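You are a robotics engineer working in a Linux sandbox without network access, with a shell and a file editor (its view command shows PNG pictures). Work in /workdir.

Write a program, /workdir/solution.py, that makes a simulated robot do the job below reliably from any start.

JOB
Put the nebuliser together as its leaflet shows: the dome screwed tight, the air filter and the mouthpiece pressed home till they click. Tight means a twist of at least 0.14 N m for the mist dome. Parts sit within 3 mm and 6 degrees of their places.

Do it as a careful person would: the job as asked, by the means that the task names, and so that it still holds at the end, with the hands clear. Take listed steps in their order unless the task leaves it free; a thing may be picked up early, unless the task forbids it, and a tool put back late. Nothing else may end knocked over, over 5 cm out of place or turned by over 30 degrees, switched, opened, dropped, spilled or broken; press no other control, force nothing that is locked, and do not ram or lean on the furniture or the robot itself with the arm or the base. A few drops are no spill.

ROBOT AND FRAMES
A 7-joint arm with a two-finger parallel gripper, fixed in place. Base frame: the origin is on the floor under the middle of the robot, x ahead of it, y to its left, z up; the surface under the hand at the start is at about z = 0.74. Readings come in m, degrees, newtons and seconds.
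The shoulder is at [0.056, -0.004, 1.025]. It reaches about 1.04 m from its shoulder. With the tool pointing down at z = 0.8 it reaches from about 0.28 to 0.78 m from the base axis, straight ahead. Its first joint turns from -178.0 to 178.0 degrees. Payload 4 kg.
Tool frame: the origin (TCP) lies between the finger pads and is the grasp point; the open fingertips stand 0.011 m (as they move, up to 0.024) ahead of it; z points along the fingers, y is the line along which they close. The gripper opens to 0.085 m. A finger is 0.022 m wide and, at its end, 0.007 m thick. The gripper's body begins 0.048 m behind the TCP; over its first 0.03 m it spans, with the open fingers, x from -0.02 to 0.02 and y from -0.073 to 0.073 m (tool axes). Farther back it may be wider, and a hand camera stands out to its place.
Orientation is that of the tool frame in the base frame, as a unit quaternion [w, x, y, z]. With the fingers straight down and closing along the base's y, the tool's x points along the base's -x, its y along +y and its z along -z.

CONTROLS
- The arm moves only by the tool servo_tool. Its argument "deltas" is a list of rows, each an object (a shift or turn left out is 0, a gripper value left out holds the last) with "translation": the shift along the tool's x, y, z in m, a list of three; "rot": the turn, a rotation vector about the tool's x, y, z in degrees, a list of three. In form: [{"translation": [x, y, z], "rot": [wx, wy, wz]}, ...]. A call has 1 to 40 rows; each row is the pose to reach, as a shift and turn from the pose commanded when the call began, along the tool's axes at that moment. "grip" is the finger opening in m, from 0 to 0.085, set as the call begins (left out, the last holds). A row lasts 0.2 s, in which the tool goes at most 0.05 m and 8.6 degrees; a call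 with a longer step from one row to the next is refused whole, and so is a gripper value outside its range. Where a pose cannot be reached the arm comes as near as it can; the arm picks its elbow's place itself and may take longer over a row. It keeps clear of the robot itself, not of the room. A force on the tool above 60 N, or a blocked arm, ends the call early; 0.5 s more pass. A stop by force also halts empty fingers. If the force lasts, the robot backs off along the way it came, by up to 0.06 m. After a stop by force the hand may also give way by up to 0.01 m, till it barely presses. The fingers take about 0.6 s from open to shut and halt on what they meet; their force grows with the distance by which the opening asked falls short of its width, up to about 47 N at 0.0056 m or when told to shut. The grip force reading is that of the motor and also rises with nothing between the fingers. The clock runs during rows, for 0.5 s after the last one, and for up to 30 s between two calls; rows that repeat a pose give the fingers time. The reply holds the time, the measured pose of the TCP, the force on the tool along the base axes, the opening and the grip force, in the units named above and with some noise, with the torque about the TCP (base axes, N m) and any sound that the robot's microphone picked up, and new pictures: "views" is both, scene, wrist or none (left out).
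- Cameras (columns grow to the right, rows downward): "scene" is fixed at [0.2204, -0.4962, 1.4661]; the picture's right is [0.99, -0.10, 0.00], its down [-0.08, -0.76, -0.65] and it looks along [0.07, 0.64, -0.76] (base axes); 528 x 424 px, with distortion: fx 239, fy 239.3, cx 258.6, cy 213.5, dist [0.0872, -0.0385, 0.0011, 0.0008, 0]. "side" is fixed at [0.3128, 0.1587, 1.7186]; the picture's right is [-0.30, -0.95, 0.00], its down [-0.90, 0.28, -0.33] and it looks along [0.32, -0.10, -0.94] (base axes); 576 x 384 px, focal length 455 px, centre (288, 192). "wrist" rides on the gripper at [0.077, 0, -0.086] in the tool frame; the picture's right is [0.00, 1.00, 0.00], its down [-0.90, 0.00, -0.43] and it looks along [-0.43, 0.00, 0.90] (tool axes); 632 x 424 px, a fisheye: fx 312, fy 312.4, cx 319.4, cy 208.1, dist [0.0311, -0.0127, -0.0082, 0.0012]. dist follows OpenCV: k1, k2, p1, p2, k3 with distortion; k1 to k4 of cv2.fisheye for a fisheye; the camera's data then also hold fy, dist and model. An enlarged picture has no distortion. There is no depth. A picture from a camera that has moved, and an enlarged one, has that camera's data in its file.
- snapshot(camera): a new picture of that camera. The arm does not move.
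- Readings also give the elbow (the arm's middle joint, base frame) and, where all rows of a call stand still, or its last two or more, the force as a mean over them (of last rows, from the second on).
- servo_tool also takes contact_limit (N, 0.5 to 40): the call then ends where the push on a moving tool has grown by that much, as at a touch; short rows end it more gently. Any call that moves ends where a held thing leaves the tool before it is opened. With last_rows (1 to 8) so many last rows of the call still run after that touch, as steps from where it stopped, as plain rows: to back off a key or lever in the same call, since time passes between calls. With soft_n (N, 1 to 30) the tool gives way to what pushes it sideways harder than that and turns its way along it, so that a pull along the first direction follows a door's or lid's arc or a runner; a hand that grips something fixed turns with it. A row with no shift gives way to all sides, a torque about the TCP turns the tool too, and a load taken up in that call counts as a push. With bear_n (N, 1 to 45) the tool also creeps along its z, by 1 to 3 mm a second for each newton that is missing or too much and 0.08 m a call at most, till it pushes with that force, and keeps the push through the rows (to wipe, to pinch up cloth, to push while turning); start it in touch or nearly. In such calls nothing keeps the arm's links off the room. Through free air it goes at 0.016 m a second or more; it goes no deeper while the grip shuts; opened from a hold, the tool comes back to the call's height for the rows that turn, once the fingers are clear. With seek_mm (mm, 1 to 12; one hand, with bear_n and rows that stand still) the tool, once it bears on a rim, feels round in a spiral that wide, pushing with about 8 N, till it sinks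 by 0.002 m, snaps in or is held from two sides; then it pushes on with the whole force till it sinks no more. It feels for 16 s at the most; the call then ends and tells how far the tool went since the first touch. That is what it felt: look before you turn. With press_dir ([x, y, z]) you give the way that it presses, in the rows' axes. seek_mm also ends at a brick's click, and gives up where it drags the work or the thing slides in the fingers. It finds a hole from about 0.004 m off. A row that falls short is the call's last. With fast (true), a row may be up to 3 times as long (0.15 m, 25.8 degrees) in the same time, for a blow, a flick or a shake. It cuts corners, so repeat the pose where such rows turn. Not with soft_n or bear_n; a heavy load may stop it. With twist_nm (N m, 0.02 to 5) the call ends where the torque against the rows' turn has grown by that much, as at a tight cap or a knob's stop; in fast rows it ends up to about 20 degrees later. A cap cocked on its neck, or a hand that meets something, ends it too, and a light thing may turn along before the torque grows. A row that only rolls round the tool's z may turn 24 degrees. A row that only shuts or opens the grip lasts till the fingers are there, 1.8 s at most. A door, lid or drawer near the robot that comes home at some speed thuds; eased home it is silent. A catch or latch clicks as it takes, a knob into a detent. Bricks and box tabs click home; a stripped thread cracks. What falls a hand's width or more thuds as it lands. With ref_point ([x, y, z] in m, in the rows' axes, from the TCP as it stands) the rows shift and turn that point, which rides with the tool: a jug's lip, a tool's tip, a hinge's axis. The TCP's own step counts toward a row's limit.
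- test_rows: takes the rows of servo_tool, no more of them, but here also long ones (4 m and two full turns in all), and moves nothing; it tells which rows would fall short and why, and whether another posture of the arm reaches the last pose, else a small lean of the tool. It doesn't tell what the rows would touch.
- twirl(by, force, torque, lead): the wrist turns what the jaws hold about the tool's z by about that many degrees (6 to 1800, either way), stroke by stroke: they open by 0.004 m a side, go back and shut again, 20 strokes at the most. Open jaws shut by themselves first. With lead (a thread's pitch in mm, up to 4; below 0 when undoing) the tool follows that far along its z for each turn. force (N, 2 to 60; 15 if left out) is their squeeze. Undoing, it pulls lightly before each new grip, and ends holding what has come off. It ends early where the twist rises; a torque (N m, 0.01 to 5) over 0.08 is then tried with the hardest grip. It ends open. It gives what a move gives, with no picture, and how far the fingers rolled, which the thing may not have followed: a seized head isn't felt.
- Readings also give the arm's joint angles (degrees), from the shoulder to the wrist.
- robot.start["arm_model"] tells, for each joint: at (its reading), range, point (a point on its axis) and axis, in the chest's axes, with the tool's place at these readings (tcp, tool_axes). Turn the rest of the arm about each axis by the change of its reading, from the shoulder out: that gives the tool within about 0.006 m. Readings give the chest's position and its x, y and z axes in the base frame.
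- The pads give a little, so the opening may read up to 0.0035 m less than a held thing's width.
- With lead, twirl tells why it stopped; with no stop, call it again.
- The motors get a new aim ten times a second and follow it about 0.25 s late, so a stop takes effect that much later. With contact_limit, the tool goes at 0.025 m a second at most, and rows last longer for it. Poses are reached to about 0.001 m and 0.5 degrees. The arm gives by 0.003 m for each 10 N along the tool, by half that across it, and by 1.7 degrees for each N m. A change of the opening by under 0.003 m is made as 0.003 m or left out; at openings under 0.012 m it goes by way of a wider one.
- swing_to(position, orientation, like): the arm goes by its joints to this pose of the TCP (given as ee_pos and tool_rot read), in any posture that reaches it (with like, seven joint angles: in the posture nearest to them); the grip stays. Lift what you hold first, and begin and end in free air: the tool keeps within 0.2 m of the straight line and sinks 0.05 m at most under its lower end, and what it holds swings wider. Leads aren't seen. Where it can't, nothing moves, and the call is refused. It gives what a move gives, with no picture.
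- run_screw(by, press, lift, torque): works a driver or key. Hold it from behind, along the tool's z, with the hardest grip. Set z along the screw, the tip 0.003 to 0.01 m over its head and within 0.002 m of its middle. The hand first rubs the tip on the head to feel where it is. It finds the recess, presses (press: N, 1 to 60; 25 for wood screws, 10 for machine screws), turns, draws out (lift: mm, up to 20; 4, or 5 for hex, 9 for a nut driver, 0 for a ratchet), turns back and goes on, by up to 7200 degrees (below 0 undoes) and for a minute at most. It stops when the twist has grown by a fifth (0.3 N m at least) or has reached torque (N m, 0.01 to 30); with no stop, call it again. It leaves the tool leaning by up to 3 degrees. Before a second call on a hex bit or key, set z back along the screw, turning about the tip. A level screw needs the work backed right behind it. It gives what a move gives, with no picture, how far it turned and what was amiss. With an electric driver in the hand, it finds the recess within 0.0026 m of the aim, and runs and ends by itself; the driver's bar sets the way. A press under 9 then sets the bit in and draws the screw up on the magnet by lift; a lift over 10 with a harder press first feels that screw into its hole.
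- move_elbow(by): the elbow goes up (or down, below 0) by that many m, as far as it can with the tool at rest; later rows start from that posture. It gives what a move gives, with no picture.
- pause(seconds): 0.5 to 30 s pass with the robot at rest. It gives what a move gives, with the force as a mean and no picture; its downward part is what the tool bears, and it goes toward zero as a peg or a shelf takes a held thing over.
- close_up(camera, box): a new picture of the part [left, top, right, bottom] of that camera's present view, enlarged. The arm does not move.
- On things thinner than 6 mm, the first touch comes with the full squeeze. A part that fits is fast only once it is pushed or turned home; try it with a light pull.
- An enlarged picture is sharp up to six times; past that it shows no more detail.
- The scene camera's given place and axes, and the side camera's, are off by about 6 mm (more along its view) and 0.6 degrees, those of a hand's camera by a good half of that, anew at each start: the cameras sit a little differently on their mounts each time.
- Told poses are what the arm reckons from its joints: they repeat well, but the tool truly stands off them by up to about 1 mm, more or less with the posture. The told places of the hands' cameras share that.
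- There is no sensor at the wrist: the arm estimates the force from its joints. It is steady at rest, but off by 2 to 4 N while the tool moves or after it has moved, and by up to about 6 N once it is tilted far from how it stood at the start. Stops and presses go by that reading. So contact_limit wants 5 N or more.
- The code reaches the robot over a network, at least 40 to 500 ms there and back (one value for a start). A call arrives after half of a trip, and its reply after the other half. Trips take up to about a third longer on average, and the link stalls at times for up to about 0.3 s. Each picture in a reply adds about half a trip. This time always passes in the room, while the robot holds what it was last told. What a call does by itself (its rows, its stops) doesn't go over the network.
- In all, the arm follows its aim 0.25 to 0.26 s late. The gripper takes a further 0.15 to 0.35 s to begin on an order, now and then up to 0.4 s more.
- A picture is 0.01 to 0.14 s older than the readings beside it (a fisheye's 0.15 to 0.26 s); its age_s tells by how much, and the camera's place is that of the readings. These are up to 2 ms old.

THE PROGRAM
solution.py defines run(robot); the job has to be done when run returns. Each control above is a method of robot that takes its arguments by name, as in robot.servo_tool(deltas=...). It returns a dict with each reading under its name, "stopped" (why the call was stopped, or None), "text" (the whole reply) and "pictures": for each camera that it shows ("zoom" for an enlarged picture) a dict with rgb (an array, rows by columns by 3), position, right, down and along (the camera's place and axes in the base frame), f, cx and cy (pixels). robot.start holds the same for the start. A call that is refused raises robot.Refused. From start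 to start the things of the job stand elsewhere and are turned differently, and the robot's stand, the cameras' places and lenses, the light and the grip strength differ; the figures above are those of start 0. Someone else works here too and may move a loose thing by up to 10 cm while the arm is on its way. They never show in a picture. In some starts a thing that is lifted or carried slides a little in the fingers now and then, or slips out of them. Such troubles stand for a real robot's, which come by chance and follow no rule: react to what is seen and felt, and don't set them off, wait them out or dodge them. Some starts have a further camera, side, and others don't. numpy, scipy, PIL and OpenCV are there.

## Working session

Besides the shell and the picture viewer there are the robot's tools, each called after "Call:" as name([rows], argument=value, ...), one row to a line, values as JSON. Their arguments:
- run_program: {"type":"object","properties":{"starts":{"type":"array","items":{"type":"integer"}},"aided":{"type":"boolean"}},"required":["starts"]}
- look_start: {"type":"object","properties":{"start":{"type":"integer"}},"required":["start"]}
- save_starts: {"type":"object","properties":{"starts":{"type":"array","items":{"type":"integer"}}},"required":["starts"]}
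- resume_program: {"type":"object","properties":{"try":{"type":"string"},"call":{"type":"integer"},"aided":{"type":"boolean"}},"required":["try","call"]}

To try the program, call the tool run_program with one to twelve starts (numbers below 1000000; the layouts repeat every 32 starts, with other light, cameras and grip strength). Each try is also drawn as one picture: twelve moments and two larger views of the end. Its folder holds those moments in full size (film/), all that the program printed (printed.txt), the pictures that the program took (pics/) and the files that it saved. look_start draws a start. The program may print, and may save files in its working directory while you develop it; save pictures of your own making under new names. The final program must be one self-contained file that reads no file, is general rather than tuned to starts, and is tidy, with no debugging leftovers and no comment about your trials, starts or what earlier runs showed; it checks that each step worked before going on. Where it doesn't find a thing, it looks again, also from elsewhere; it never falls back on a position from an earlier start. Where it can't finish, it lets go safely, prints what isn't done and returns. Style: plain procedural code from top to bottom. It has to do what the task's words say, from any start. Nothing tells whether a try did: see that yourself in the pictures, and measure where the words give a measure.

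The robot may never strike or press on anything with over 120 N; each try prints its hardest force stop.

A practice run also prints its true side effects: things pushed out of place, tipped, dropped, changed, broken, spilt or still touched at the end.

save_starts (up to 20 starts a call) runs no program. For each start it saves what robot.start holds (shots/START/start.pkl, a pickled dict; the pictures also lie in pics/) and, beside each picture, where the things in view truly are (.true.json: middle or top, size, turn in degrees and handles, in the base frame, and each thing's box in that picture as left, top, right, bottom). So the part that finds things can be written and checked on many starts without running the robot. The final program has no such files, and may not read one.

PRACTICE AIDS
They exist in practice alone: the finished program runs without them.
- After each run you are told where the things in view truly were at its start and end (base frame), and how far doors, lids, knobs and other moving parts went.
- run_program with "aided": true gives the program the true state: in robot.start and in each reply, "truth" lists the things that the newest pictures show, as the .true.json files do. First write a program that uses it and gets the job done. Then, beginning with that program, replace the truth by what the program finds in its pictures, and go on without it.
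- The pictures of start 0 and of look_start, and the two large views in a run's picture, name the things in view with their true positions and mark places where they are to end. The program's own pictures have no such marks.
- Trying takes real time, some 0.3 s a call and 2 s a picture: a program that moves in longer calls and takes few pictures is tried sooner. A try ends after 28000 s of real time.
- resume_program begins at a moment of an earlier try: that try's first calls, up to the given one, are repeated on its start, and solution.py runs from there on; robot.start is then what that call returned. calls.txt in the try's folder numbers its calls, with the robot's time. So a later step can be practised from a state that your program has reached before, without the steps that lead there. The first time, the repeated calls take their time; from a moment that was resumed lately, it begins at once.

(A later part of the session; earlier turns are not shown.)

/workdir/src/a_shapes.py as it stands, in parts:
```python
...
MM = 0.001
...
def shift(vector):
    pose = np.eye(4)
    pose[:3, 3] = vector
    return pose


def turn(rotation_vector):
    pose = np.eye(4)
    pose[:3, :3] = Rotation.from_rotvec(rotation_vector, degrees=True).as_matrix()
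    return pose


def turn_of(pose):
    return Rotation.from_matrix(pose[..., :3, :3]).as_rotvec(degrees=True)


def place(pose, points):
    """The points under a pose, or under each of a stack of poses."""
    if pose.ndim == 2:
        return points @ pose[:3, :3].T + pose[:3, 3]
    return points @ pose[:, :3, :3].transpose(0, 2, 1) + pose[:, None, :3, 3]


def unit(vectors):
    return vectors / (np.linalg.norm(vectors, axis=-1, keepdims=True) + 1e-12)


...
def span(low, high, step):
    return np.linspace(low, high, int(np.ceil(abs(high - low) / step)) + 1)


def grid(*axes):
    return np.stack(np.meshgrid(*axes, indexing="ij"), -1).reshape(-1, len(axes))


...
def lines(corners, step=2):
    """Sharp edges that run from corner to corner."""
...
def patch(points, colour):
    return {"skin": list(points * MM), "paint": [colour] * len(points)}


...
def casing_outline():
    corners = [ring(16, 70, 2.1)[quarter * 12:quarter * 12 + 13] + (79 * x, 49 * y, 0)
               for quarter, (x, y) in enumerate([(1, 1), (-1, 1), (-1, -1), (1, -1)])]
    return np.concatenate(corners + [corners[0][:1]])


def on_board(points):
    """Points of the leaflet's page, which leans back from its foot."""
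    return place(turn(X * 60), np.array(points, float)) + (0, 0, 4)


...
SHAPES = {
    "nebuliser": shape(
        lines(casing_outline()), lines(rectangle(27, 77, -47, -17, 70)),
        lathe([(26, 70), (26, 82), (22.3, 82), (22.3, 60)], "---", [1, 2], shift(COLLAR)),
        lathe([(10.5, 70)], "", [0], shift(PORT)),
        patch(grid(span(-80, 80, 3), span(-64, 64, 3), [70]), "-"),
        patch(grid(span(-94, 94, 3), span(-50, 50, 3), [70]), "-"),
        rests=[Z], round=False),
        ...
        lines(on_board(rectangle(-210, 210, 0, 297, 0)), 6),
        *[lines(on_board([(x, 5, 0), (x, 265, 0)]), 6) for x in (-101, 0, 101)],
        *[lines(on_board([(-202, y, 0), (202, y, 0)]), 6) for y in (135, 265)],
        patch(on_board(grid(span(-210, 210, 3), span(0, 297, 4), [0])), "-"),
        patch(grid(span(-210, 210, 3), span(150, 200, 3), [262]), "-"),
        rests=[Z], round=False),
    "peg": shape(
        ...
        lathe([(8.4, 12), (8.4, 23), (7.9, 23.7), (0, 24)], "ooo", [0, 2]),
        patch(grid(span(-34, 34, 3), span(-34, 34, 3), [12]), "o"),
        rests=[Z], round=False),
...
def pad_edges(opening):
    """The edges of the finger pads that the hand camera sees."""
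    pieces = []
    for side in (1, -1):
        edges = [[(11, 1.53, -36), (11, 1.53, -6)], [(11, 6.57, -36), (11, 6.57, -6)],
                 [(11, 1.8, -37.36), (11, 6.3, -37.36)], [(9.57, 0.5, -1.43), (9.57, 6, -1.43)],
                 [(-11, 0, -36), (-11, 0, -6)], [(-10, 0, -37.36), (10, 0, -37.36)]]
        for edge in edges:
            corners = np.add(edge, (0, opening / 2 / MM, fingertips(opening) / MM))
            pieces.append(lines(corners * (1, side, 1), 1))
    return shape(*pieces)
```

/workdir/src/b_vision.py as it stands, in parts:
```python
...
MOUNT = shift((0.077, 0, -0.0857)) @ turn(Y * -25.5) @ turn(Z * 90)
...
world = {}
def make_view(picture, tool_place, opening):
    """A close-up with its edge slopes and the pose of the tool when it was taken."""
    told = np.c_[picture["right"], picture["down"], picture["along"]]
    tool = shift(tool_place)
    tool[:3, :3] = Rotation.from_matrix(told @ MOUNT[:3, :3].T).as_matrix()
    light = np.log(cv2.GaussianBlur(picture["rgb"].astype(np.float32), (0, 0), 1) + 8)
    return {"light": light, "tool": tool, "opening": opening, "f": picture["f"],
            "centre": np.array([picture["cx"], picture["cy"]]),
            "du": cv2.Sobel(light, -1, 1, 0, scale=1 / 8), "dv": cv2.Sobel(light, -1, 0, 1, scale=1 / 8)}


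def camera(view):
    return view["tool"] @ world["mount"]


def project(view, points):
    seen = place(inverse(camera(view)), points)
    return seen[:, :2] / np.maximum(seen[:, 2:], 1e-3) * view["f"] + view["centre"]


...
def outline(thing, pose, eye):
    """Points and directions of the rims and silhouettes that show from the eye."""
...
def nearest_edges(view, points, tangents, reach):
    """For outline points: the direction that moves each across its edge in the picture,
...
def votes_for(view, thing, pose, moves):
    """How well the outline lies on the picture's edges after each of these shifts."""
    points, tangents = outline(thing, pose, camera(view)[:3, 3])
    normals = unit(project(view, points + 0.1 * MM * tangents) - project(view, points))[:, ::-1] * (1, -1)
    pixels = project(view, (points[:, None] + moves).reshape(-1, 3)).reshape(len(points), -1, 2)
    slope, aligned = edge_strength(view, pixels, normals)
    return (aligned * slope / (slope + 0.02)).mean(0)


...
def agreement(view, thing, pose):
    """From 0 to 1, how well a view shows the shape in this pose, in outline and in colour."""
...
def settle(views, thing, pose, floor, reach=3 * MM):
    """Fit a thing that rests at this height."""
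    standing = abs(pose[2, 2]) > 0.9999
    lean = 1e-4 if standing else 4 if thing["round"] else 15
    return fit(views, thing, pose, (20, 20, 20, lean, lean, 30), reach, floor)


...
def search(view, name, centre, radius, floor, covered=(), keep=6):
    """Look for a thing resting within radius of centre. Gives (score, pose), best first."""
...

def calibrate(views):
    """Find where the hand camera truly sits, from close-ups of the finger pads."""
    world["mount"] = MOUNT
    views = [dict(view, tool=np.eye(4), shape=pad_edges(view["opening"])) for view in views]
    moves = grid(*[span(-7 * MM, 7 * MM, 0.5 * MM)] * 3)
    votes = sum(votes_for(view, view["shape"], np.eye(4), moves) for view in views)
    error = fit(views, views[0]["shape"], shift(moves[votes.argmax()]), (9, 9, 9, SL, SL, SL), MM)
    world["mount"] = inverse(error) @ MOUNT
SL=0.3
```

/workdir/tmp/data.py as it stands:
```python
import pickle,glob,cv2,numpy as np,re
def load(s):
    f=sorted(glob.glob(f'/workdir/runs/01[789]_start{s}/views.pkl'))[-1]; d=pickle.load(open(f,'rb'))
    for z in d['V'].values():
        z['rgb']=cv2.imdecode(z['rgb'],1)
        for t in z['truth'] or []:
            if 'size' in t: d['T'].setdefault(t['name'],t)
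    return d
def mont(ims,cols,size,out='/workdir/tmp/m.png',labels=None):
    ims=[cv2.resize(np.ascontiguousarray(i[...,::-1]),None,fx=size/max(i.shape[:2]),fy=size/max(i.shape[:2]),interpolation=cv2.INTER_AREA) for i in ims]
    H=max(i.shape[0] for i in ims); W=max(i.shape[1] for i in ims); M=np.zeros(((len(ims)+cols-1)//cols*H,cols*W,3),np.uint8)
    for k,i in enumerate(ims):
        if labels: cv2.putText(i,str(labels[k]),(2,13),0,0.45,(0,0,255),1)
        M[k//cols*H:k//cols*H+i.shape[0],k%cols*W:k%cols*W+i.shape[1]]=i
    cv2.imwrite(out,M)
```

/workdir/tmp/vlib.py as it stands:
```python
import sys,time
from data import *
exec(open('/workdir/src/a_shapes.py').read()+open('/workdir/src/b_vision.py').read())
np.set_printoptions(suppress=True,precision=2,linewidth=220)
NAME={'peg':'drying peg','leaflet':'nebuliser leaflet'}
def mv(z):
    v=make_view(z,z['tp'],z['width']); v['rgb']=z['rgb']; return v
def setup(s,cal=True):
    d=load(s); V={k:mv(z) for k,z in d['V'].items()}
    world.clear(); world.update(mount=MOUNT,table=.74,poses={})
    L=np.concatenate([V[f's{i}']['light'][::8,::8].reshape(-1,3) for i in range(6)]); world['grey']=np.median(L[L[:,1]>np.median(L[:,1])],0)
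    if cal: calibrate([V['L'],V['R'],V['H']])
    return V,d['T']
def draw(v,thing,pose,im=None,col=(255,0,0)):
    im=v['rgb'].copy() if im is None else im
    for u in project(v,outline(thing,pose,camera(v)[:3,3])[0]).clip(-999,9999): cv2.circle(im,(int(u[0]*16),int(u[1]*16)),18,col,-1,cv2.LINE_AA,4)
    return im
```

```bash
cd /workdir; python3 - <<'EOF'
s=open('src/b_vision.py').read()
s=s.replace("moves = grid(*[span(-7 * MM, 7 * MM, 0.5 * MM)] * 3)","moves = grid(span(-7, 7, 0.5), span(-7, 7, 0.5), span(-12, 12, 1)) @ MOUNT[:3, :3].T * MM")
s=s.replace("(9, 9, 9, SL, SL, SL)","(9, 9, 9, 0.25, 0.25, 0.25)").replace("SL=0.3\n","")
s=s.replace('''    points, tangents = outline(thing, pose, camera(view)[:3, 3])
    normals = unit(project(view, points + 0.1''','''    points, tangents = (values[::3] for values in outline(thing, pose, camera(view)[:3, 3]))
    normals = unit(project(view, points + 0.1''')
s=s.replace('pieces.append(lines(corners * (1, side, 1), 1))','')
open('src/b_vision.py','w').write(s)
EOF
cd tmp; cat > t2.py <<'EOF'
from vlib import *
M={}
for s in range(32):
    t0=time.time(); V,T=setup(s); M[s]=world['mount']; sc=[]
    for k in 'LRH':
        v=dict(V[k]); P=pad_edges(v['opening']); pts=place(v['tool'],P['edge']); sc.append((nearest_edges(v,pts,P['tangent']@v['tool'][:3,:3].T,.15*MM)[2]>0).mean())
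    print(s,np.array(sc),round(time.time()-t0,1),end='; ')
pickle.dump(M,open('mounts.pkl','wb'))
EOF
export OMP_NUM_THREADS=1; python3 t2.py
sed -i "s/    if cal: calibrate(\[V\['L'\],V\['R'\],V\['H'\]\])/    world['mount']=pickle.load(open('\/workdir\/tmp\/mounts.pkl','rb'))[s]/" vlib.py
cat > t3.py <<'EOF'
from vlib import *
cv2.setNumThreads(1)
def middle(v,z):
    c=camera(v); d=c[:3,:3]@np.r_[(316-v['centre'])/v['f'],1]; return c[:3,3]+d*(z-c[2,3])/d[2]
for s in map(int,sys.argv[1:]):
    V,T=setup(s); S=[V[f's{i}'] for i in range(6)]; line=f'{s:2d}'
    for name in ['leaflet','nebuliser','peg','air filter','medicine cup','mist baffle','mist dome','mouthpiece']:
        t0=time.time(); cov=list(world['poses'])[:2]
        if name=='leaflet': F=search(V['leaf'],name,np.array([.8,0]),.2,.74)
        else: F=sum([search(v,name,middle(v,.76),.2,.74,cov,keep=3) for v in S],[])
        F.sort(key=lambda f:-f[0]); t=T.get(NAME.get(name,name))
        world['poses'][name]=F[0][1]
        err=[np.linalg.norm(place(p,SHAPES[name]['middle'])[:2]-(t['centre'][:2] if t else place(F[0][1],SHAPES[name]['middle'])[:2])) for _,p in F]
        good=[(f[0],e) for f,e in zip(F,err) if e<.02]+[(0,0)]; bad=[f[0] for f,e in zip(F,err) if e>=.02]+[0]
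        line+=f' |{name[-3:]} {good[0][0]:.2f}/{bad[0]:.2f} {good[0][1]*1000:.0f}mm {time.time()-t0:.0f}s'
    print(line,flush=True); pickle.dump(world['poses'],open(f'poses{s}.pkl','wb'))
EOF
(python3 t3.py 0 2 > o0.txt & python3 t3.py 1 3 > o1.txt; wait); echo; cat o0.txt o1.txt
```

```text
0 [0.5  0.5  0.96] 1.4; 1 [0.46 0.5  0.7 ] 1.3; 2 [0.49 0.5  0.99] 1.2; 3 [0.5  0.48 0.98] 1.1; 4 [0.48 0.49 0.99] 1.1; 5 [0.49 0.49 0.98] 1.3; 6 [0.49 0.49 0.98] 1.5; 7 [0.48 0.5  0.96] 1.3; 8 [0.5  0.47 0.98] 1.1; 9 [0.5  0.49 0.98] 1.1; 10 [0.49 0.48 0.99] 1.3; 11 [0.49 0.5  0.99] 1.4; 12 [0.5  0.49 0.98] 1.3; 13 [0.49 0.5  0.97] 1.4; 14 [0.5  0.49 0.98] 1.5; 15 [0.5  0.49 0.97] 1.4; 16 [0.5  0.5  0.98] 1.4; 17 [0.5  0.5  0.96] 1.4; 18 [0.5  0.5  0.98] 1.4; 19 [0.5  0.5  0.83] 1.1; 20 [0.5  0.5  0.98] 1.3; 21 [0.5  0.5  0.98] 1.8; 22 [0.5  0.49 0.98] 1.2; 23 [0.49 0.49 0.98] 1.3; 24 [0.5  0.5  0.99] 1.2; 25 [0.5  0.49 0.98] 1.3; 26 [0.5  0.5  0.98] 1.2; 27 [0.5  0.5  0.98] 1.5; 28 [0.5  0.49 0.97] 1.4; 29 [0.5  0.49 0.97] 1.2; 30 [0.49 0.49 0.98] 1.4; 31 [0.5  0.49 0.98] 1.2; 
 0 |let 0.00/0.49 0mm 1s |ser 0.24/0.36 13mm 5s |peg 0.88/0.36 4mm 3s |ter 0.95/0.47 1mm 2s |cup 0.00/0.03 0mm 4s |fle 0.99/0.03 0mm 3s |ome 0.76/0.44 1mm 4s |ece 0.67/0.36 2mm 14s
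 2 |let 0.55/0.67 15mm 1s |ser 0.36/0.32 20mm 5s |peg 0.76/0.29 3mm 3s |ter 0.97/0.50 4mm 2s |cup 0.99/0.02 4mm 3s |fle 1.00/0.06 3mm 3s |ome 0.80/0.49 2mm 4s |ece 0.75/0.44 2mm 17s
 1 |let 0.54/0.19 18mm 1s |ser 0.28/0.31 4mm 6s |peg 0.00/0.59 0mm 4s |ter 0.95/0.41 1mm 3s |cup 0.98/0.03 2mm 4s |fle 0.93/0.01 2mm 3s |ome 0.74/0.56 2mm 4s |ece 0.00/0.35 0mm 15s
 3 |let 0.64/0.20 19mm 1s |ser 0.39/0.35 3mm 4s |peg 0.87/0.51 2mm 3s |ter 0.97/0.50 1mm 2s |cup 0.99/0.02 1mm 3s |fle 0.94/0.03 3mm 2s |ome 0.82/0.44 3mm 4s |ece 0.53/0.50 1mm 16s
```

```bash
cd /workdir; python3 - <<'EOF'
s=open('src/a_shapes.py').read()
s=s.replace('''        *[lines(on_board([(x, 5, 0), (x, 265, 0)]), 6) for x in (-101, 0, 101)],
        *[lines(on_board([(-202, y, 0), (202, y, 0)]), 6) for y in (135, 265)],
''','')
s=s.replace('''[262]), "-"),
''','''[262]), "-"), patch(np.zeros((1, 3)), "-"),
''')
s=s.replace('''        patch(grid(span(-80, 80, 3), span(-64, 64, 3), [70]), "-"),
        patch(grid(span(-94, 94, 3), span(-50, 50, 3), [70]), "-"),''','''        patch(grid(span(-84, 84, 3), span(-63, 63, 3), [70]), "-"),
        patch(grid(span(-93, 93, 3), span(-54, 54, 3), [70]), "-"),
        patch(casing_outline() * (1, 1, 0), "-"),''')
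s=s.replace('''        patch(grid(span(-34, 34, 3), span(-34, 34, 3), [12]), "o"),''','''        patch(grid(span(-34, 34, 3), span(-34, 34, 3), [12]), "o"), patch(np.zeros((1, 3)), "-"),''')
open('src/a_shapes.py','w').write(s)
s=open('src/b_vision.py').read()
s=s.replace('''    light = np.log(cv2.GaussianBlur(picture["rgb"].astype(np.float32), (0, 0), 1) + 8)
    return {"light": light, "tool": tool, "opening": opening, "f": picture["f"],
            "centre": np.array([picture["cx"], picture["cy"]]),
            "du": cv2.Sobel(light, -1, 1, 0, scale=1 / 8), "dv": cv2.Sobel(light, -1, 0, 1, scale=1 / 8)}
''','''    return softened({"light": np.log(picture["rgb"].astype(np.float32) + 8), "tool": tool, "opening": opening,
                     "f": picture["f"], "centre": np.array([picture["cx"], picture["cy"]])}, 1)


def softened(view, blur):
    light = cv2.GaussianBlur(view["light"], (0, 0), blur)
    return dict(view, light=light, du=cv2.Sobel(light, -1, 1, 0, scale=blur / 8),
                dv=cv2.Sobel(light, -1, 0, 1, scale=blur / 8))
''')
s=s.replace('''def calibrate(''','''def search_leaflet(view):
    """The leaflet stands at the back of the table and faces the robot. Gives (score, pose)."""
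    leaflet = SHAPES["leaflet"]
    soft = softened(view, 3)
    moves = grid(span(0.55, 1.0, 0.006), span(-0.25, 0.25, 0.006), [world["table"]])
    peaks = []
    for heading in span(-120, -60, 2.5):
        pose = shift((0.8, 0, 0)) @ turn(Z * heading)
        votes = votes_for(soft, leaflet, shift(Z * world["table"]) @ pose, moves - (0.8, 0, world["table"]))
        peaks.append((votes.max(), shift(moves[votes.argmax()]) @ turn(Z * heading)))
    pose = settle([view], leaflet, max(peaks, key=lambda peak: peak[0])[1], world["table"], 8 * MM)
    return max(peak[0] for peak in peaks), pose


def calibrate(''')
open('src/b_vision.py','w').write(s)
EOF
cd tmp; cat > t4.py <<'EOF'
from vlib import *
cv2.setNumThreads(1)
ims=[]
for s in range(32):
    V,T=setup(s); t0=time.time(); sc,p=search_leaflet(V['leaf']); t=T['nebuliser leaflet']
    print(s,round(sc,2),((np.array(t['centre'])-p[:3,3])@p[:3,:3]/MM)[:2].round(),round(turn_of(p)[2]-t['yaw'],1),round(agreement(V['leaf'],SHAPES['leaflet'],p),2),end='; ')
print(time.time()-t0)
EOF
export OMP_NUM_THREADS=1; python3 t4.py
```

```text
0 0.83 [ 7. 83.] 0.2 0.9; 1 0.85 [ 3. 92.] -0.2 0.56; 2 0.87 [ 1. 97.] -0.2 0.72; 3 0.9 [-3. 98.] -0.1 0.73; 4 0.91 [ 3. 99.] -0.2 0.72; 5 0.85 [ 1. 97.] -0.1 0.74; 6 0.85 [-0. 97.] -0.1 0.71; 7 0.91 [ 4. 99.] -0.1 0.71; 8 0.9 [ 2. 98.] 0.3 0.73; 9 0.9 [ 2. 99.] -0.5 0.71; 10 0.87 [ 1. 96.] -0.5 0.73; 11 0.86 [ 1. 98.] 0.1 0.68; 12 0.9 [ 0. 96.] -0.1 0.71; 13 0.86 [-0. 90.] 0.3 0.75; 14 0.84 [-0. 93.] 1.2 0.7; 15 0.89 [-2. 91.] 2.4 0.56; 16 0.86 [-0. 97.] -0.3 0.69; 17 0.91 [-0. 98.] 0.4 0.73; 18 0.9 [ 4. 98.] 0.6 0.73; 19 0.91 [-0. 97.] 0.1 0.71; 20 0.89 [ 0. 97.] 0.3 0.71; 21 0.84 [-3. 89.] -0.2 0.52; 22 0.88 [ 2. 92.] 0.3 0.82; 23 0.89 [ 1. 96.] -0.3 0.73; 24 0.89 [ 0. 97.] -0.1 0.71; 25 0.91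 [ 0. 97.] -0.1 0.75; 26 0.91 [ 3. 96.] -0.7 0.67; 27 0.89 [-1. 96.] -0.2 0.76; 28 0.82 [-2. 93.] 0.2 0.54; 29 0.87 [ 0. 90.] -2.2 0.62; 30 0.9 [-0. 97.] -0.3 0.7; 31 0.92 [ 1. 98.] 0.0 0.72; 2.315995216369629
```

```bash
cd /workdir/tmp; sed -i "s/F=search(V\['leaf'\],name,np.array(\[.8,0\]),.2,.74)/F=[search_leaflet(V['leaf'])]/" t3.py; export OMP_NUM_THREADS=1; (python3 t3.py $(seq 0 2 30) > o0.txt & python3 t3.py $(seq 1 2 31) > o1.txt; wait); cat o0.txt o1.txt | sort -n | sed 's/|let[^|]*//; s/ [0-9]*s / /g'
```

```text
Still running in the background as job /tmp/bash_jobs.1000/846e654352f8 (pid 3065).
```

```bash
cd /workdir; cd tmp; cat o0.txt o1.txt | sort -n | sed 's/|let[^|]*//; s/ [0-9]*s / /g'
```

```text
 0 |ser 0.89/0.36 1mm |peg 0.95/0.38 2mm |ter 0.93/0.42 1mm |cup 0.99/0.03 1mm |fle 1.00/0.03 0mm |ome 0.77/0.44 1mm |ece 0.68/0.42 2mm 15s
 1 |ser 0.87/0.27 1mm |peg 0.93/0.49 2mm |ter 0.98/0.41 1mm |cup 0.98/0.03 2mm |fle 0.93/0.02 2mm |ome 0.75/0.57 2mm |ece 0.00/0.40 0mm 15s
 2 |ser 0.92/0.39 3mm |peg 0.96/0.29 3mm |ter 0.98/0.49 4mm |cup 0.99/0.02 4mm |fle 1.00/0.06 3mm |ome 0.82/0.49 2mm |ece 0.65/0.43 2mm 15s
 3 |ser 0.87/0.40 1mm |peg 0.90/0.53 2mm |ter 0.97/0.53 1mm |cup 0.99/0.02 1mm |fle 0.94/0.03 3mm |ome 0.82/0.44 3mm |ece 0.62/0.50 1mm 17s
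 4 |ser 0.93/0.45 2mm |peg 0.93/0.43 3mm |ter 0.84/0.46 2mm |cup 0.94/0.03 3mm |fle 0.94/0.00 2mm |ome 0.80/0.44 3mm |ece 0.67/0.51 1mm 14s
 5 |ser 0.89/0.46 1mm |peg 0.95/0.41 1mm |ter 0.99/0.43 0mm |cup 0.96/0.16 1mm |fle 0.96/0.07 1mm |ome 0.78/0.43 2mm |ece 0.72/0.44 2mm 19s
 6 |ser 0.90/0.37 0mm |peg 0.91/0.50 0mm |ter 0.96/0.55 1mm |cup 0.97/0.03 1mm |fle 0.98/0.00 1mm |ome 0.84/0.51 0mm |ece 0.72/0.44 3mm 14s
 7 |ser 0.84/0.39 2mm |peg 0.96/0.44 3mm |ter 0.92/0.48 3mm |cup 0.97/0.02 1mm |fle 0.66/0.02 6mm |ome 0.79/0.40 3mm |ece 0.66/0.40 5mm 13s
 8 |ser 0.82/0.34 2mm |peg 0.93/0.52 3mm |ter 0.91/0.47 2mm |cup 0.97/0.19 1mm |fle 0.66/0.10 7mm |ome 0.82/0.47 3mm |ece 0.66/0.51 5mm 14s
 9 |ser 0.97/0.42 2mm |peg 0.89/0.42 3mm |ter 0.95/0.52 2mm |cup 0.99/0.03 3mm |fle 0.65/0.23 3mm |ome 0.76/0.44 2mm |ece 0.00/0.47 0mm 14s
10 |ser 0.91/0.39 1mm |peg 0.97/0.53 0mm |ter 0.92/0.45 1mm |cup 0.98/0.03 2mm |fle 0.81/0.07 2mm |ome 0.79/0.47 1mm |ece 0.74/0.50 2mm 14s
11 |ser 0.84/0.41 2mm |peg 0.95/0.30 1mm |ter 0.91/0.48 2mm |cup 0.97/0.03 1mm |fle 0.56/0.20 10mm |ome 0.80/0.41 1mm |ece 0.73/0.41 1mm 14s
12 |ser 0.93/0.44 0mm |peg 0.92/0.46 0mm |ter 0.96/0.53 1mm |cup 0.96/0.00 0mm |fle 0.60/0.02 10mm |ome 0.78/0.40 0mm |ece 0.77/0.48 2mm 14s
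13 |ser 0.84/0.41 1mm |peg 0.93/0.33 1mm |ter 0.98/0.41 1mm |cup 0.95/0.02 1mm |fle 0.60/0.04 6mm |ome 0.83/0.59 1mm |ece 0.57/0.49 6mm 15s
14 |ser 0.93/0.44 1mm |peg 0.92/0.41 2mm |ter 0.91/0.52 2mm |cup 0.96/0.02 0mm |fle 0.76/0.32 2mm |ome 0.77/0.65 3mm |ece 0.74/0.40 2mm 17s
15 |ser 0.92/0.40 1mm |peg 0.92/0.49 1mm |ter 0.93/0.36 1mm |cup 0.97/0.17 1mm |fle 0.66/0.00 5mm |ome 0.75/0.47 1mm |ece 0.71/0.51 3mm 14s
16 |ser 0.96/0.43 1mm |peg 0.96/0.45 1mm |ter 0.97/0.49 1mm |cup 0.97/0.03 2mm |fle 0.99/0.07 1mm |ome 0.71/0.35 1mm |ece 0.70/0.59 4mm 15s
17 |ser 0.86/0.35 1mm |peg 0.93/0.45 1mm |ter 0.92/0.42 1mm |cup 0.96/0.02 2mm |fle 0.62/0.06 5mm |ome 0.70/0.50 2mm |ece 0.71/0.52 4mm 19s
18 |ser 0.96/0.43 2mm |peg 0.95/0.40 3mm |ter 0.96/0.52 1mm |cup 0.81/0.02 2mm |fle 1.00/0.09 2mm |ome 0.86/0.40 1mm |ece 0.71/0.55 7mm 17s
19 |ser 0.86/0.42 1mm |peg 0.93/0.50 1mm |ter 0.99/0.48 1mm |cup 1.00/0.01 2mm |fle 1.00/0.03 2mm |ome 0.79/0.32 0mm |ece 0.00/0.44 0mm 18s
20 |ser 0.85/0.43 2mm |peg 0.96/0.35 2mm |ter 0.97/0.48 1mm |cup 0.99/0.01 2mm |fle 1.00/0.09 2mm |ome 0.88/0.42 2mm |ece 0.71/0.44 2mm 16s
21 |ser 0.90/0.34 0mm |peg 0.93/0.48 2mm |ter 0.97/0.44 1mm |cup 0.99/0.04 1mm |fle 0.70/0.09 7mm |ome 0.67/0.44 2mm |ece 0.55/0.52 5mm 15s
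22 |ser 0.83/0.41 3mm |peg 0.94/0.40 3mm |ter 0.94/0.41 3mm |cup 0.98/0.03 3mm |fle 0.99/0.07 4mm |ome 0.90/0.46 3mm |ece 0.66/0.49 3mm 15s
23 |ser 0.84/0.42 1mm |peg 0.93/0.47 0mm |ter 0.98/0.43 1mm |cup 1.00/0.02 0mm |fle 0.93/0.04 0mm |ome 0.76/0.53 1mm |ece 0.74/0.38 3mm 15s
24 |ser 0.89/0.45 1mm |peg 0.91/0.50 1mm |ter 0.90/0.49 1mm |cup 0.97/0.00 1mm |fle 0.74/0.06 4mm |ome 0.71/0.52 1mm |ece 0.73/0.46 3mm 18s
25 |ser 0.92/0.45 1mm |peg 0.93/0.49 2mm |ter 0.97/0.49 1mm |cup 0.98/0.02 2mm |fle 0.97/0.02 1mm |ome 0.80/0.49 1mm |ece 0.76/0.55 3mm 19s
26 |ser 0.87/0.43 1mm |peg 0.92/0.31 2mm |ter 0.99/0.47 2mm |cup 0.98/0.08 2mm |fle 0.45/0.20 8mm |ome 0.79/0.45 2mm |ece 0.68/0.41 4mm 15s
27 |ser 0.92/0.37 1mm |peg 0.93/0.50 2mm |ter 0.93/0.54 1mm |cup 0.99/0.03 1mm |fle 0.61/0.28 7mm |ome 0.81/0.49 1mm |ece 0.60/0.45 3mm 20s
28 |ser 0.94/0.43 0mm |peg 0.90/0.52 2mm |ter 0.95/0.48 1mm |cup 1.00/0.02 0mm |fle 0.98/0.05 2mm |ome 0.80/0.62 1mm |ece 0.64/0.38 4mm 15s
29 |ser 0.93/0.36 0mm |peg 0.95/0.43 1mm |ter 0.95/0.54 2mm |cup 0.98/0.02 1mm |fle 0.77/0.03 3mm |ome 0.69/0.48 1mm |ece 0.70/0.49 3mm 23s
30 |ser 0.89/0.30 0mm |peg 0.95/0.34 0mm |ter 0.94/0.39 1mm |cup 1.00/0.02 1mm |fle 0.63/0.05 8mm |ome 0.71/0.40 1mm |ece 0.67/0.37 1mm 16s
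31 |ser 0.89/0.33 1mm |peg 0.96/0.46 2mm |ter 0.95/0.43 2mm |cup 0.98/0.02 2mm |fle 0.76/0.04 4mm |ome 0.69/0.50 1mm |ece 0.65/0.44 4mm 13s
```

```bash
cd /workdir; cat src/a_shapes.py
```

```text
"""Assemble the nebuliser: air filter, medicine cup, mist baffle, mist dome, mouthpiece.

Things are found by fitting their outlines to close-ups of the hand camera. Grasps and
paths are chosen against a height map of all that was found. Poses are 4 x 4 matrices in
the base frame; shapes are written in mm, all else is in m and degrees.
"""
import cv2
import numpy as np
from scipy.spatial.transform import Rotation

MM = 0.001
X, Y, Z = np.eye(3)


# ---------------------------------------------------------------- geometry

def shift(vector):
    pose = np.eye(4)
    pose[:3, 3] = vector
    return pose


def turn(rotation_vector):
    pose = np.eye(4)
    pose[:3, :3] = Rotation.from_rotvec(rotation_vector, degrees=True).as_matrix()
    return pose


def turn_of(pose):
    return Rotation.from_matrix(pose[..., :3, :3]).as_rotvec(degrees=True)


def place(pose, points):
    """The points under a pose, or under each of a stack of poses."""
    if pose.ndim == 2:
        return points @ pose[:3, :3].T + pose[:3, 3]
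    return points @ pose[:, :3, :3].transpose(0, 2, 1) + pose[:, None, :3, 3]


def unit(vectors):
    return vectors / (np.linalg.norm(vectors, axis=-1, keepdims=True) + 1e-12)


def angle(a, b):
    return np.degrees(np.arccos(np.clip((unit(a) * unit(b)).sum(-1), -1, 1)))


def turn_onto(a, b):
    """The smallest turn that takes direction a to direction b."""
    return turn(unit(np.cross(a, b) + 1e-9 * Y) * angle(a, b))


def span(low, high, step):
    return np.linspace(low, high, int(np.ceil(abs(high - low) / step)) + 1)


def grid(*axes):
    return np.stack(np.meshgrid(*axes, indexing="ij"), -1).reshape(-1, len(axes))


inverse = np.linalg.inv


# ---------------------------------------------------------------- shapes

def lathe(profile, colours, rims, frame=np.eye(4)):
    """A turned piece: (radius, height) points, a colour letter for each stretch between
    them, and the points that show as a rim."""
    piece = {"cones": [], "edges": [], "skin": [], "paint": []}
    for (r0, z0), (r1, z1), colour in zip(profile, profile[1:], colours):
        piece["cones"].append((frame, np.array([r0, z0, r1, z1]) * MM))
        count = int(np.hypot(r1 - r0, z1 - z0) / 3) + 1
        for share in (np.arange(count) + 0.5) / count:
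            points = place(frame, ring(r0 + (r1 - r0) * share, z0 + (z1 - z0) * share, 3)[1:] * MM)
            piece["skin"] += list(points)
            piece["paint"] += [colour] * len(points)
    for index in rims:
        points = place(frame, ring(*profile[index], 1.5) * MM)
        piece["edges"] += list(zip(points, points[1:]))
    return piece


def ring(radius, height, step):
    around = span(0, 2 * np.pi, step / max(radius, step))
    return np.c_[radius * np.cos(around), radius * np.sin(around), height + 0 * around]


def lines(corners, step=2):
    """Sharp edges that run from corner to corner."""
    corners = np.array(corners, float)
    edges = []
    for a, b in zip(corners, corners[1:]):
        points = (a + (b - a) * span(0, 1, step / np.linalg.norm(b - a))[:, None]) * MM
        edges += list(zip(points, points[1:]))
    return {"edges": edges}


def rectangle(x0, x1, y0, y1, height):
    return [(x0, y0, height), (x1, y0, height), (x1, y1, height), (x0, y1, height), (x0, y0, height)]


def patch(points, colour):
    return {"skin": list(points * MM), "paint": [colour] * len(points)}


def shape(*pieces, **facts):
    def gather(key):
        return [item for piece in pieces for item in piece.get(key, [])]

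    edges = np.array(gather("edges"))
    skin = np.array(gather("skin")).reshape(-1, 3)
    hull = np.r_[skin, edges[:, 0]]
    return dict(facts, edge=edges.mean(1), tangent=unit(edges[:, 1] - edges[:, 0]), skin=skin, hull=hull,
                paint=np.array(gather("paint")), middle=(hull.min(0) + hull.max(0)) / 2,
                size=np.linalg.norm(np.ptp(hull, axis=0)) / 2,
                frames=np.array([frame for frame, _ in gather("cones")]).reshape(-1, 4, 4),
                cones=np.array([cone for _, cone in gather("cones")]).reshape(-1, 4))


def leaning(polar, heading=0):
    """A direction so many degrees off the z axis."""
    return (turn(Z * heading) @ turn(Y * polar))[:3, 2]


def bend(degrees):
    """The frame on the mouthpiece's centre line so far round its bend."""
    return shift(np.array([0, -13.7, 28.15]) * MM) @ turn(X * degrees) @ shift(Y * 13.7 * MM)


def casing_outline():
    corners = [ring(16, 70, 2.1)[quarter * 12:quarter * 12 + 13] + (79 * x, 49 * y, 0)
               for quarter, (x, y) in enumerate([(1, 1), (-1, 1), (-1, -1), (1, -1)])]
    return np.concatenate(corners + [corners[0][:1]])


def on_board(points):
    """Points of the leaflet's page, which leans back from its foot."""
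    return place(turn(X * 60), np.array(points, float)) + (0, 0, 4)


COLLAR = np.array([-40, 5, 0]) * MM
PORT = np.array([58, 26, 0]) * MM
SIDES = [leaning(96), leaning(96, 180)]

SHAPES = {
    "nebuliser": shape(
        lines(casing_outline()), lines(rectangle(27, 77, -47, -17, 70)),
        lathe([(26, 70), (26, 82), (22.3, 82), (22.3, 60)], "---", [1, 2], shift(COLLAR)),
        lathe([(10.5, 70)], "", [0], shift(PORT)),
        patch(grid(span(-84, 84, 3), span(-63, 63, 3), [70]), "-"),
        patch(grid(span(-93, 93, 3), span(-54, 54, 3), [70]), "-"),
        patch(casing_outline() * (1, 1, 0), "-"),
        rests=[Z], round=False),
    "leaflet": shape(
        lines(on_board(rectangle(-210, 210, 0, 297, 0)), 6),
        patch(on_board(grid(span(-210, 210, 3), span(0, 297, 4), [0])), "-"),
        patch(grid(span(-210, 210, 3), span(150, 200, 3), [262]), "-"), patch(np.zeros((1, 3)), "-"),
        rests=[Z], round=False),
    "peg": shape(
        lines(rectangle(-35, 35, -35, 35, 12)),
        lathe([(8.4, 12), (8.4, 23), (7.9, 23.7), (0, 24)], "ooo", [0, 2]),
        patch(grid(span(-34, 34, 3), span(-34, 34, 3), [12]), "o"), patch(np.zeros((1, 3)), "-"),
        rests=[Z], round=False),
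    "air filter": shape(
        lathe([(0, 0), (9.6, 0), (9.6, 14), (13.6, 14), (13.6, 26.5), (13.1, 27.6), (0, 28)],
              "--bbbb", [1, 3, 5]),
        rests=[Z, -Z, X], round=True),
    "medicine cup": shape(
        lathe([(0, 0), (14.8, 0), (20.6, 26), (25, 26), (25, 28), (21, 28), (21, 40), (18.3, 40),
               (12.5, 2), (0, 2)], "-ggggggg-", [1, 3, 4, 6, 7]),
        rests=[Z, -Z, leaning(68.6)], round=True),
    "mist baffle": shape(
        lathe([(0, 0), (16, 0), (18.6, 7), (22, 7), (22, 9), (15, 9), (11, 9), (6.4, 9), (6.4, 26.8),
               (5.8, 27.9), (0, 28.3)], "yyyyy-yyyy", [1, 3, 4, 5, 6, 9]),
        rests=[Z, leaning(130)], round=True),
    "mist dome": shape(
        lathe([(26.5, 16), (26.5, 0), (29.3, 0), (29.3, 16), (29, 16), (29, 51.5), (13.5, 65), (9.6, 65),
               (9.6, 81.3), (0, 82)], "bbb------", [1, 2, 3, 5, 8]),
        rests=[Z, X], round=True),
    "mouthpiece": shape(
        lathe([(0, 17), (9.7, 17), (9.7, 0), (12.9, 0), (12.9, 20), (11.5, 20), (11.5, 29.5)],
              "--wwww", [2, 3, 4]),
        *[lathe([(11.5, -2.6), (11.5, 2.6)], "w", [], bend(degrees)) for degrees in (11.75, 23.5, 35.25)],
        lathe([(11.5, -1.4), (11.5, 21), (12.6, 21), (12.6, 24.4), (8.5, 24.4), (8.5, 8), (0, 8)],
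              "wwww--", [2, 3, 4], bend(47)),
        rests=[Z] + SIDES, round=False,
        leans=[leaning(polar, side + roll) for side in (0, 180)
               for polar, roll in ((65, 0), (125, 0), (100, 35), (100, -35), (125, 50), (125, -50))]),
}


def fingertips(opening):
    """How far the fingertips stand ahead of the TCP."""
    return np.sqrt(0.05715 ** 2 - (opening / 2 - 0.006) ** 2) - 0.03367


def finger_boxes(opening):
    """Both fingers as boxes (lower and upper corner) in the tool frame."""
    boxes = np.array([[(-11, 0, -37.5), (11, 8, 0)], [(-13, 6, -30), (13, 15, -18)],
                      [(-14, 6, -40), (14, 23, -30)], [(-20, 1, -58), (20, 31, -40)]]) * MM
    boxes = boxes + (0, opening / 2, fingertips(opening))
    return np.r_[boxes, np.sort(boxes * (1, -1, 1), axis=1)]


def pad_edges(opening):
    """The edges of the finger pads that the hand camera sees."""
    pieces = []
    for side in (1, -1):
        edges = [[(11, 1.53, -36), (11, 1.53, -6)], [(11, 6.57, -36), (11, 6.57, -6)],
                 [(11, 1.8, -37.36), (11, 6.3, -37.36)], [(9.57, 0.5, -1.43), (9.57, 6, -1.43)],
                 [(-11, 0, -36), (-11, 0, -6)], [(-10, 0, -37.36), (10, 0, -37.36)]]
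        for edge in edges:
            corners = np.add(edge, (0, opening / 2 / MM, fingertips(opening) / MM))
            pieces.append(lines(corners * (1, side, 1), 1))
    return shape(*pieces)
```

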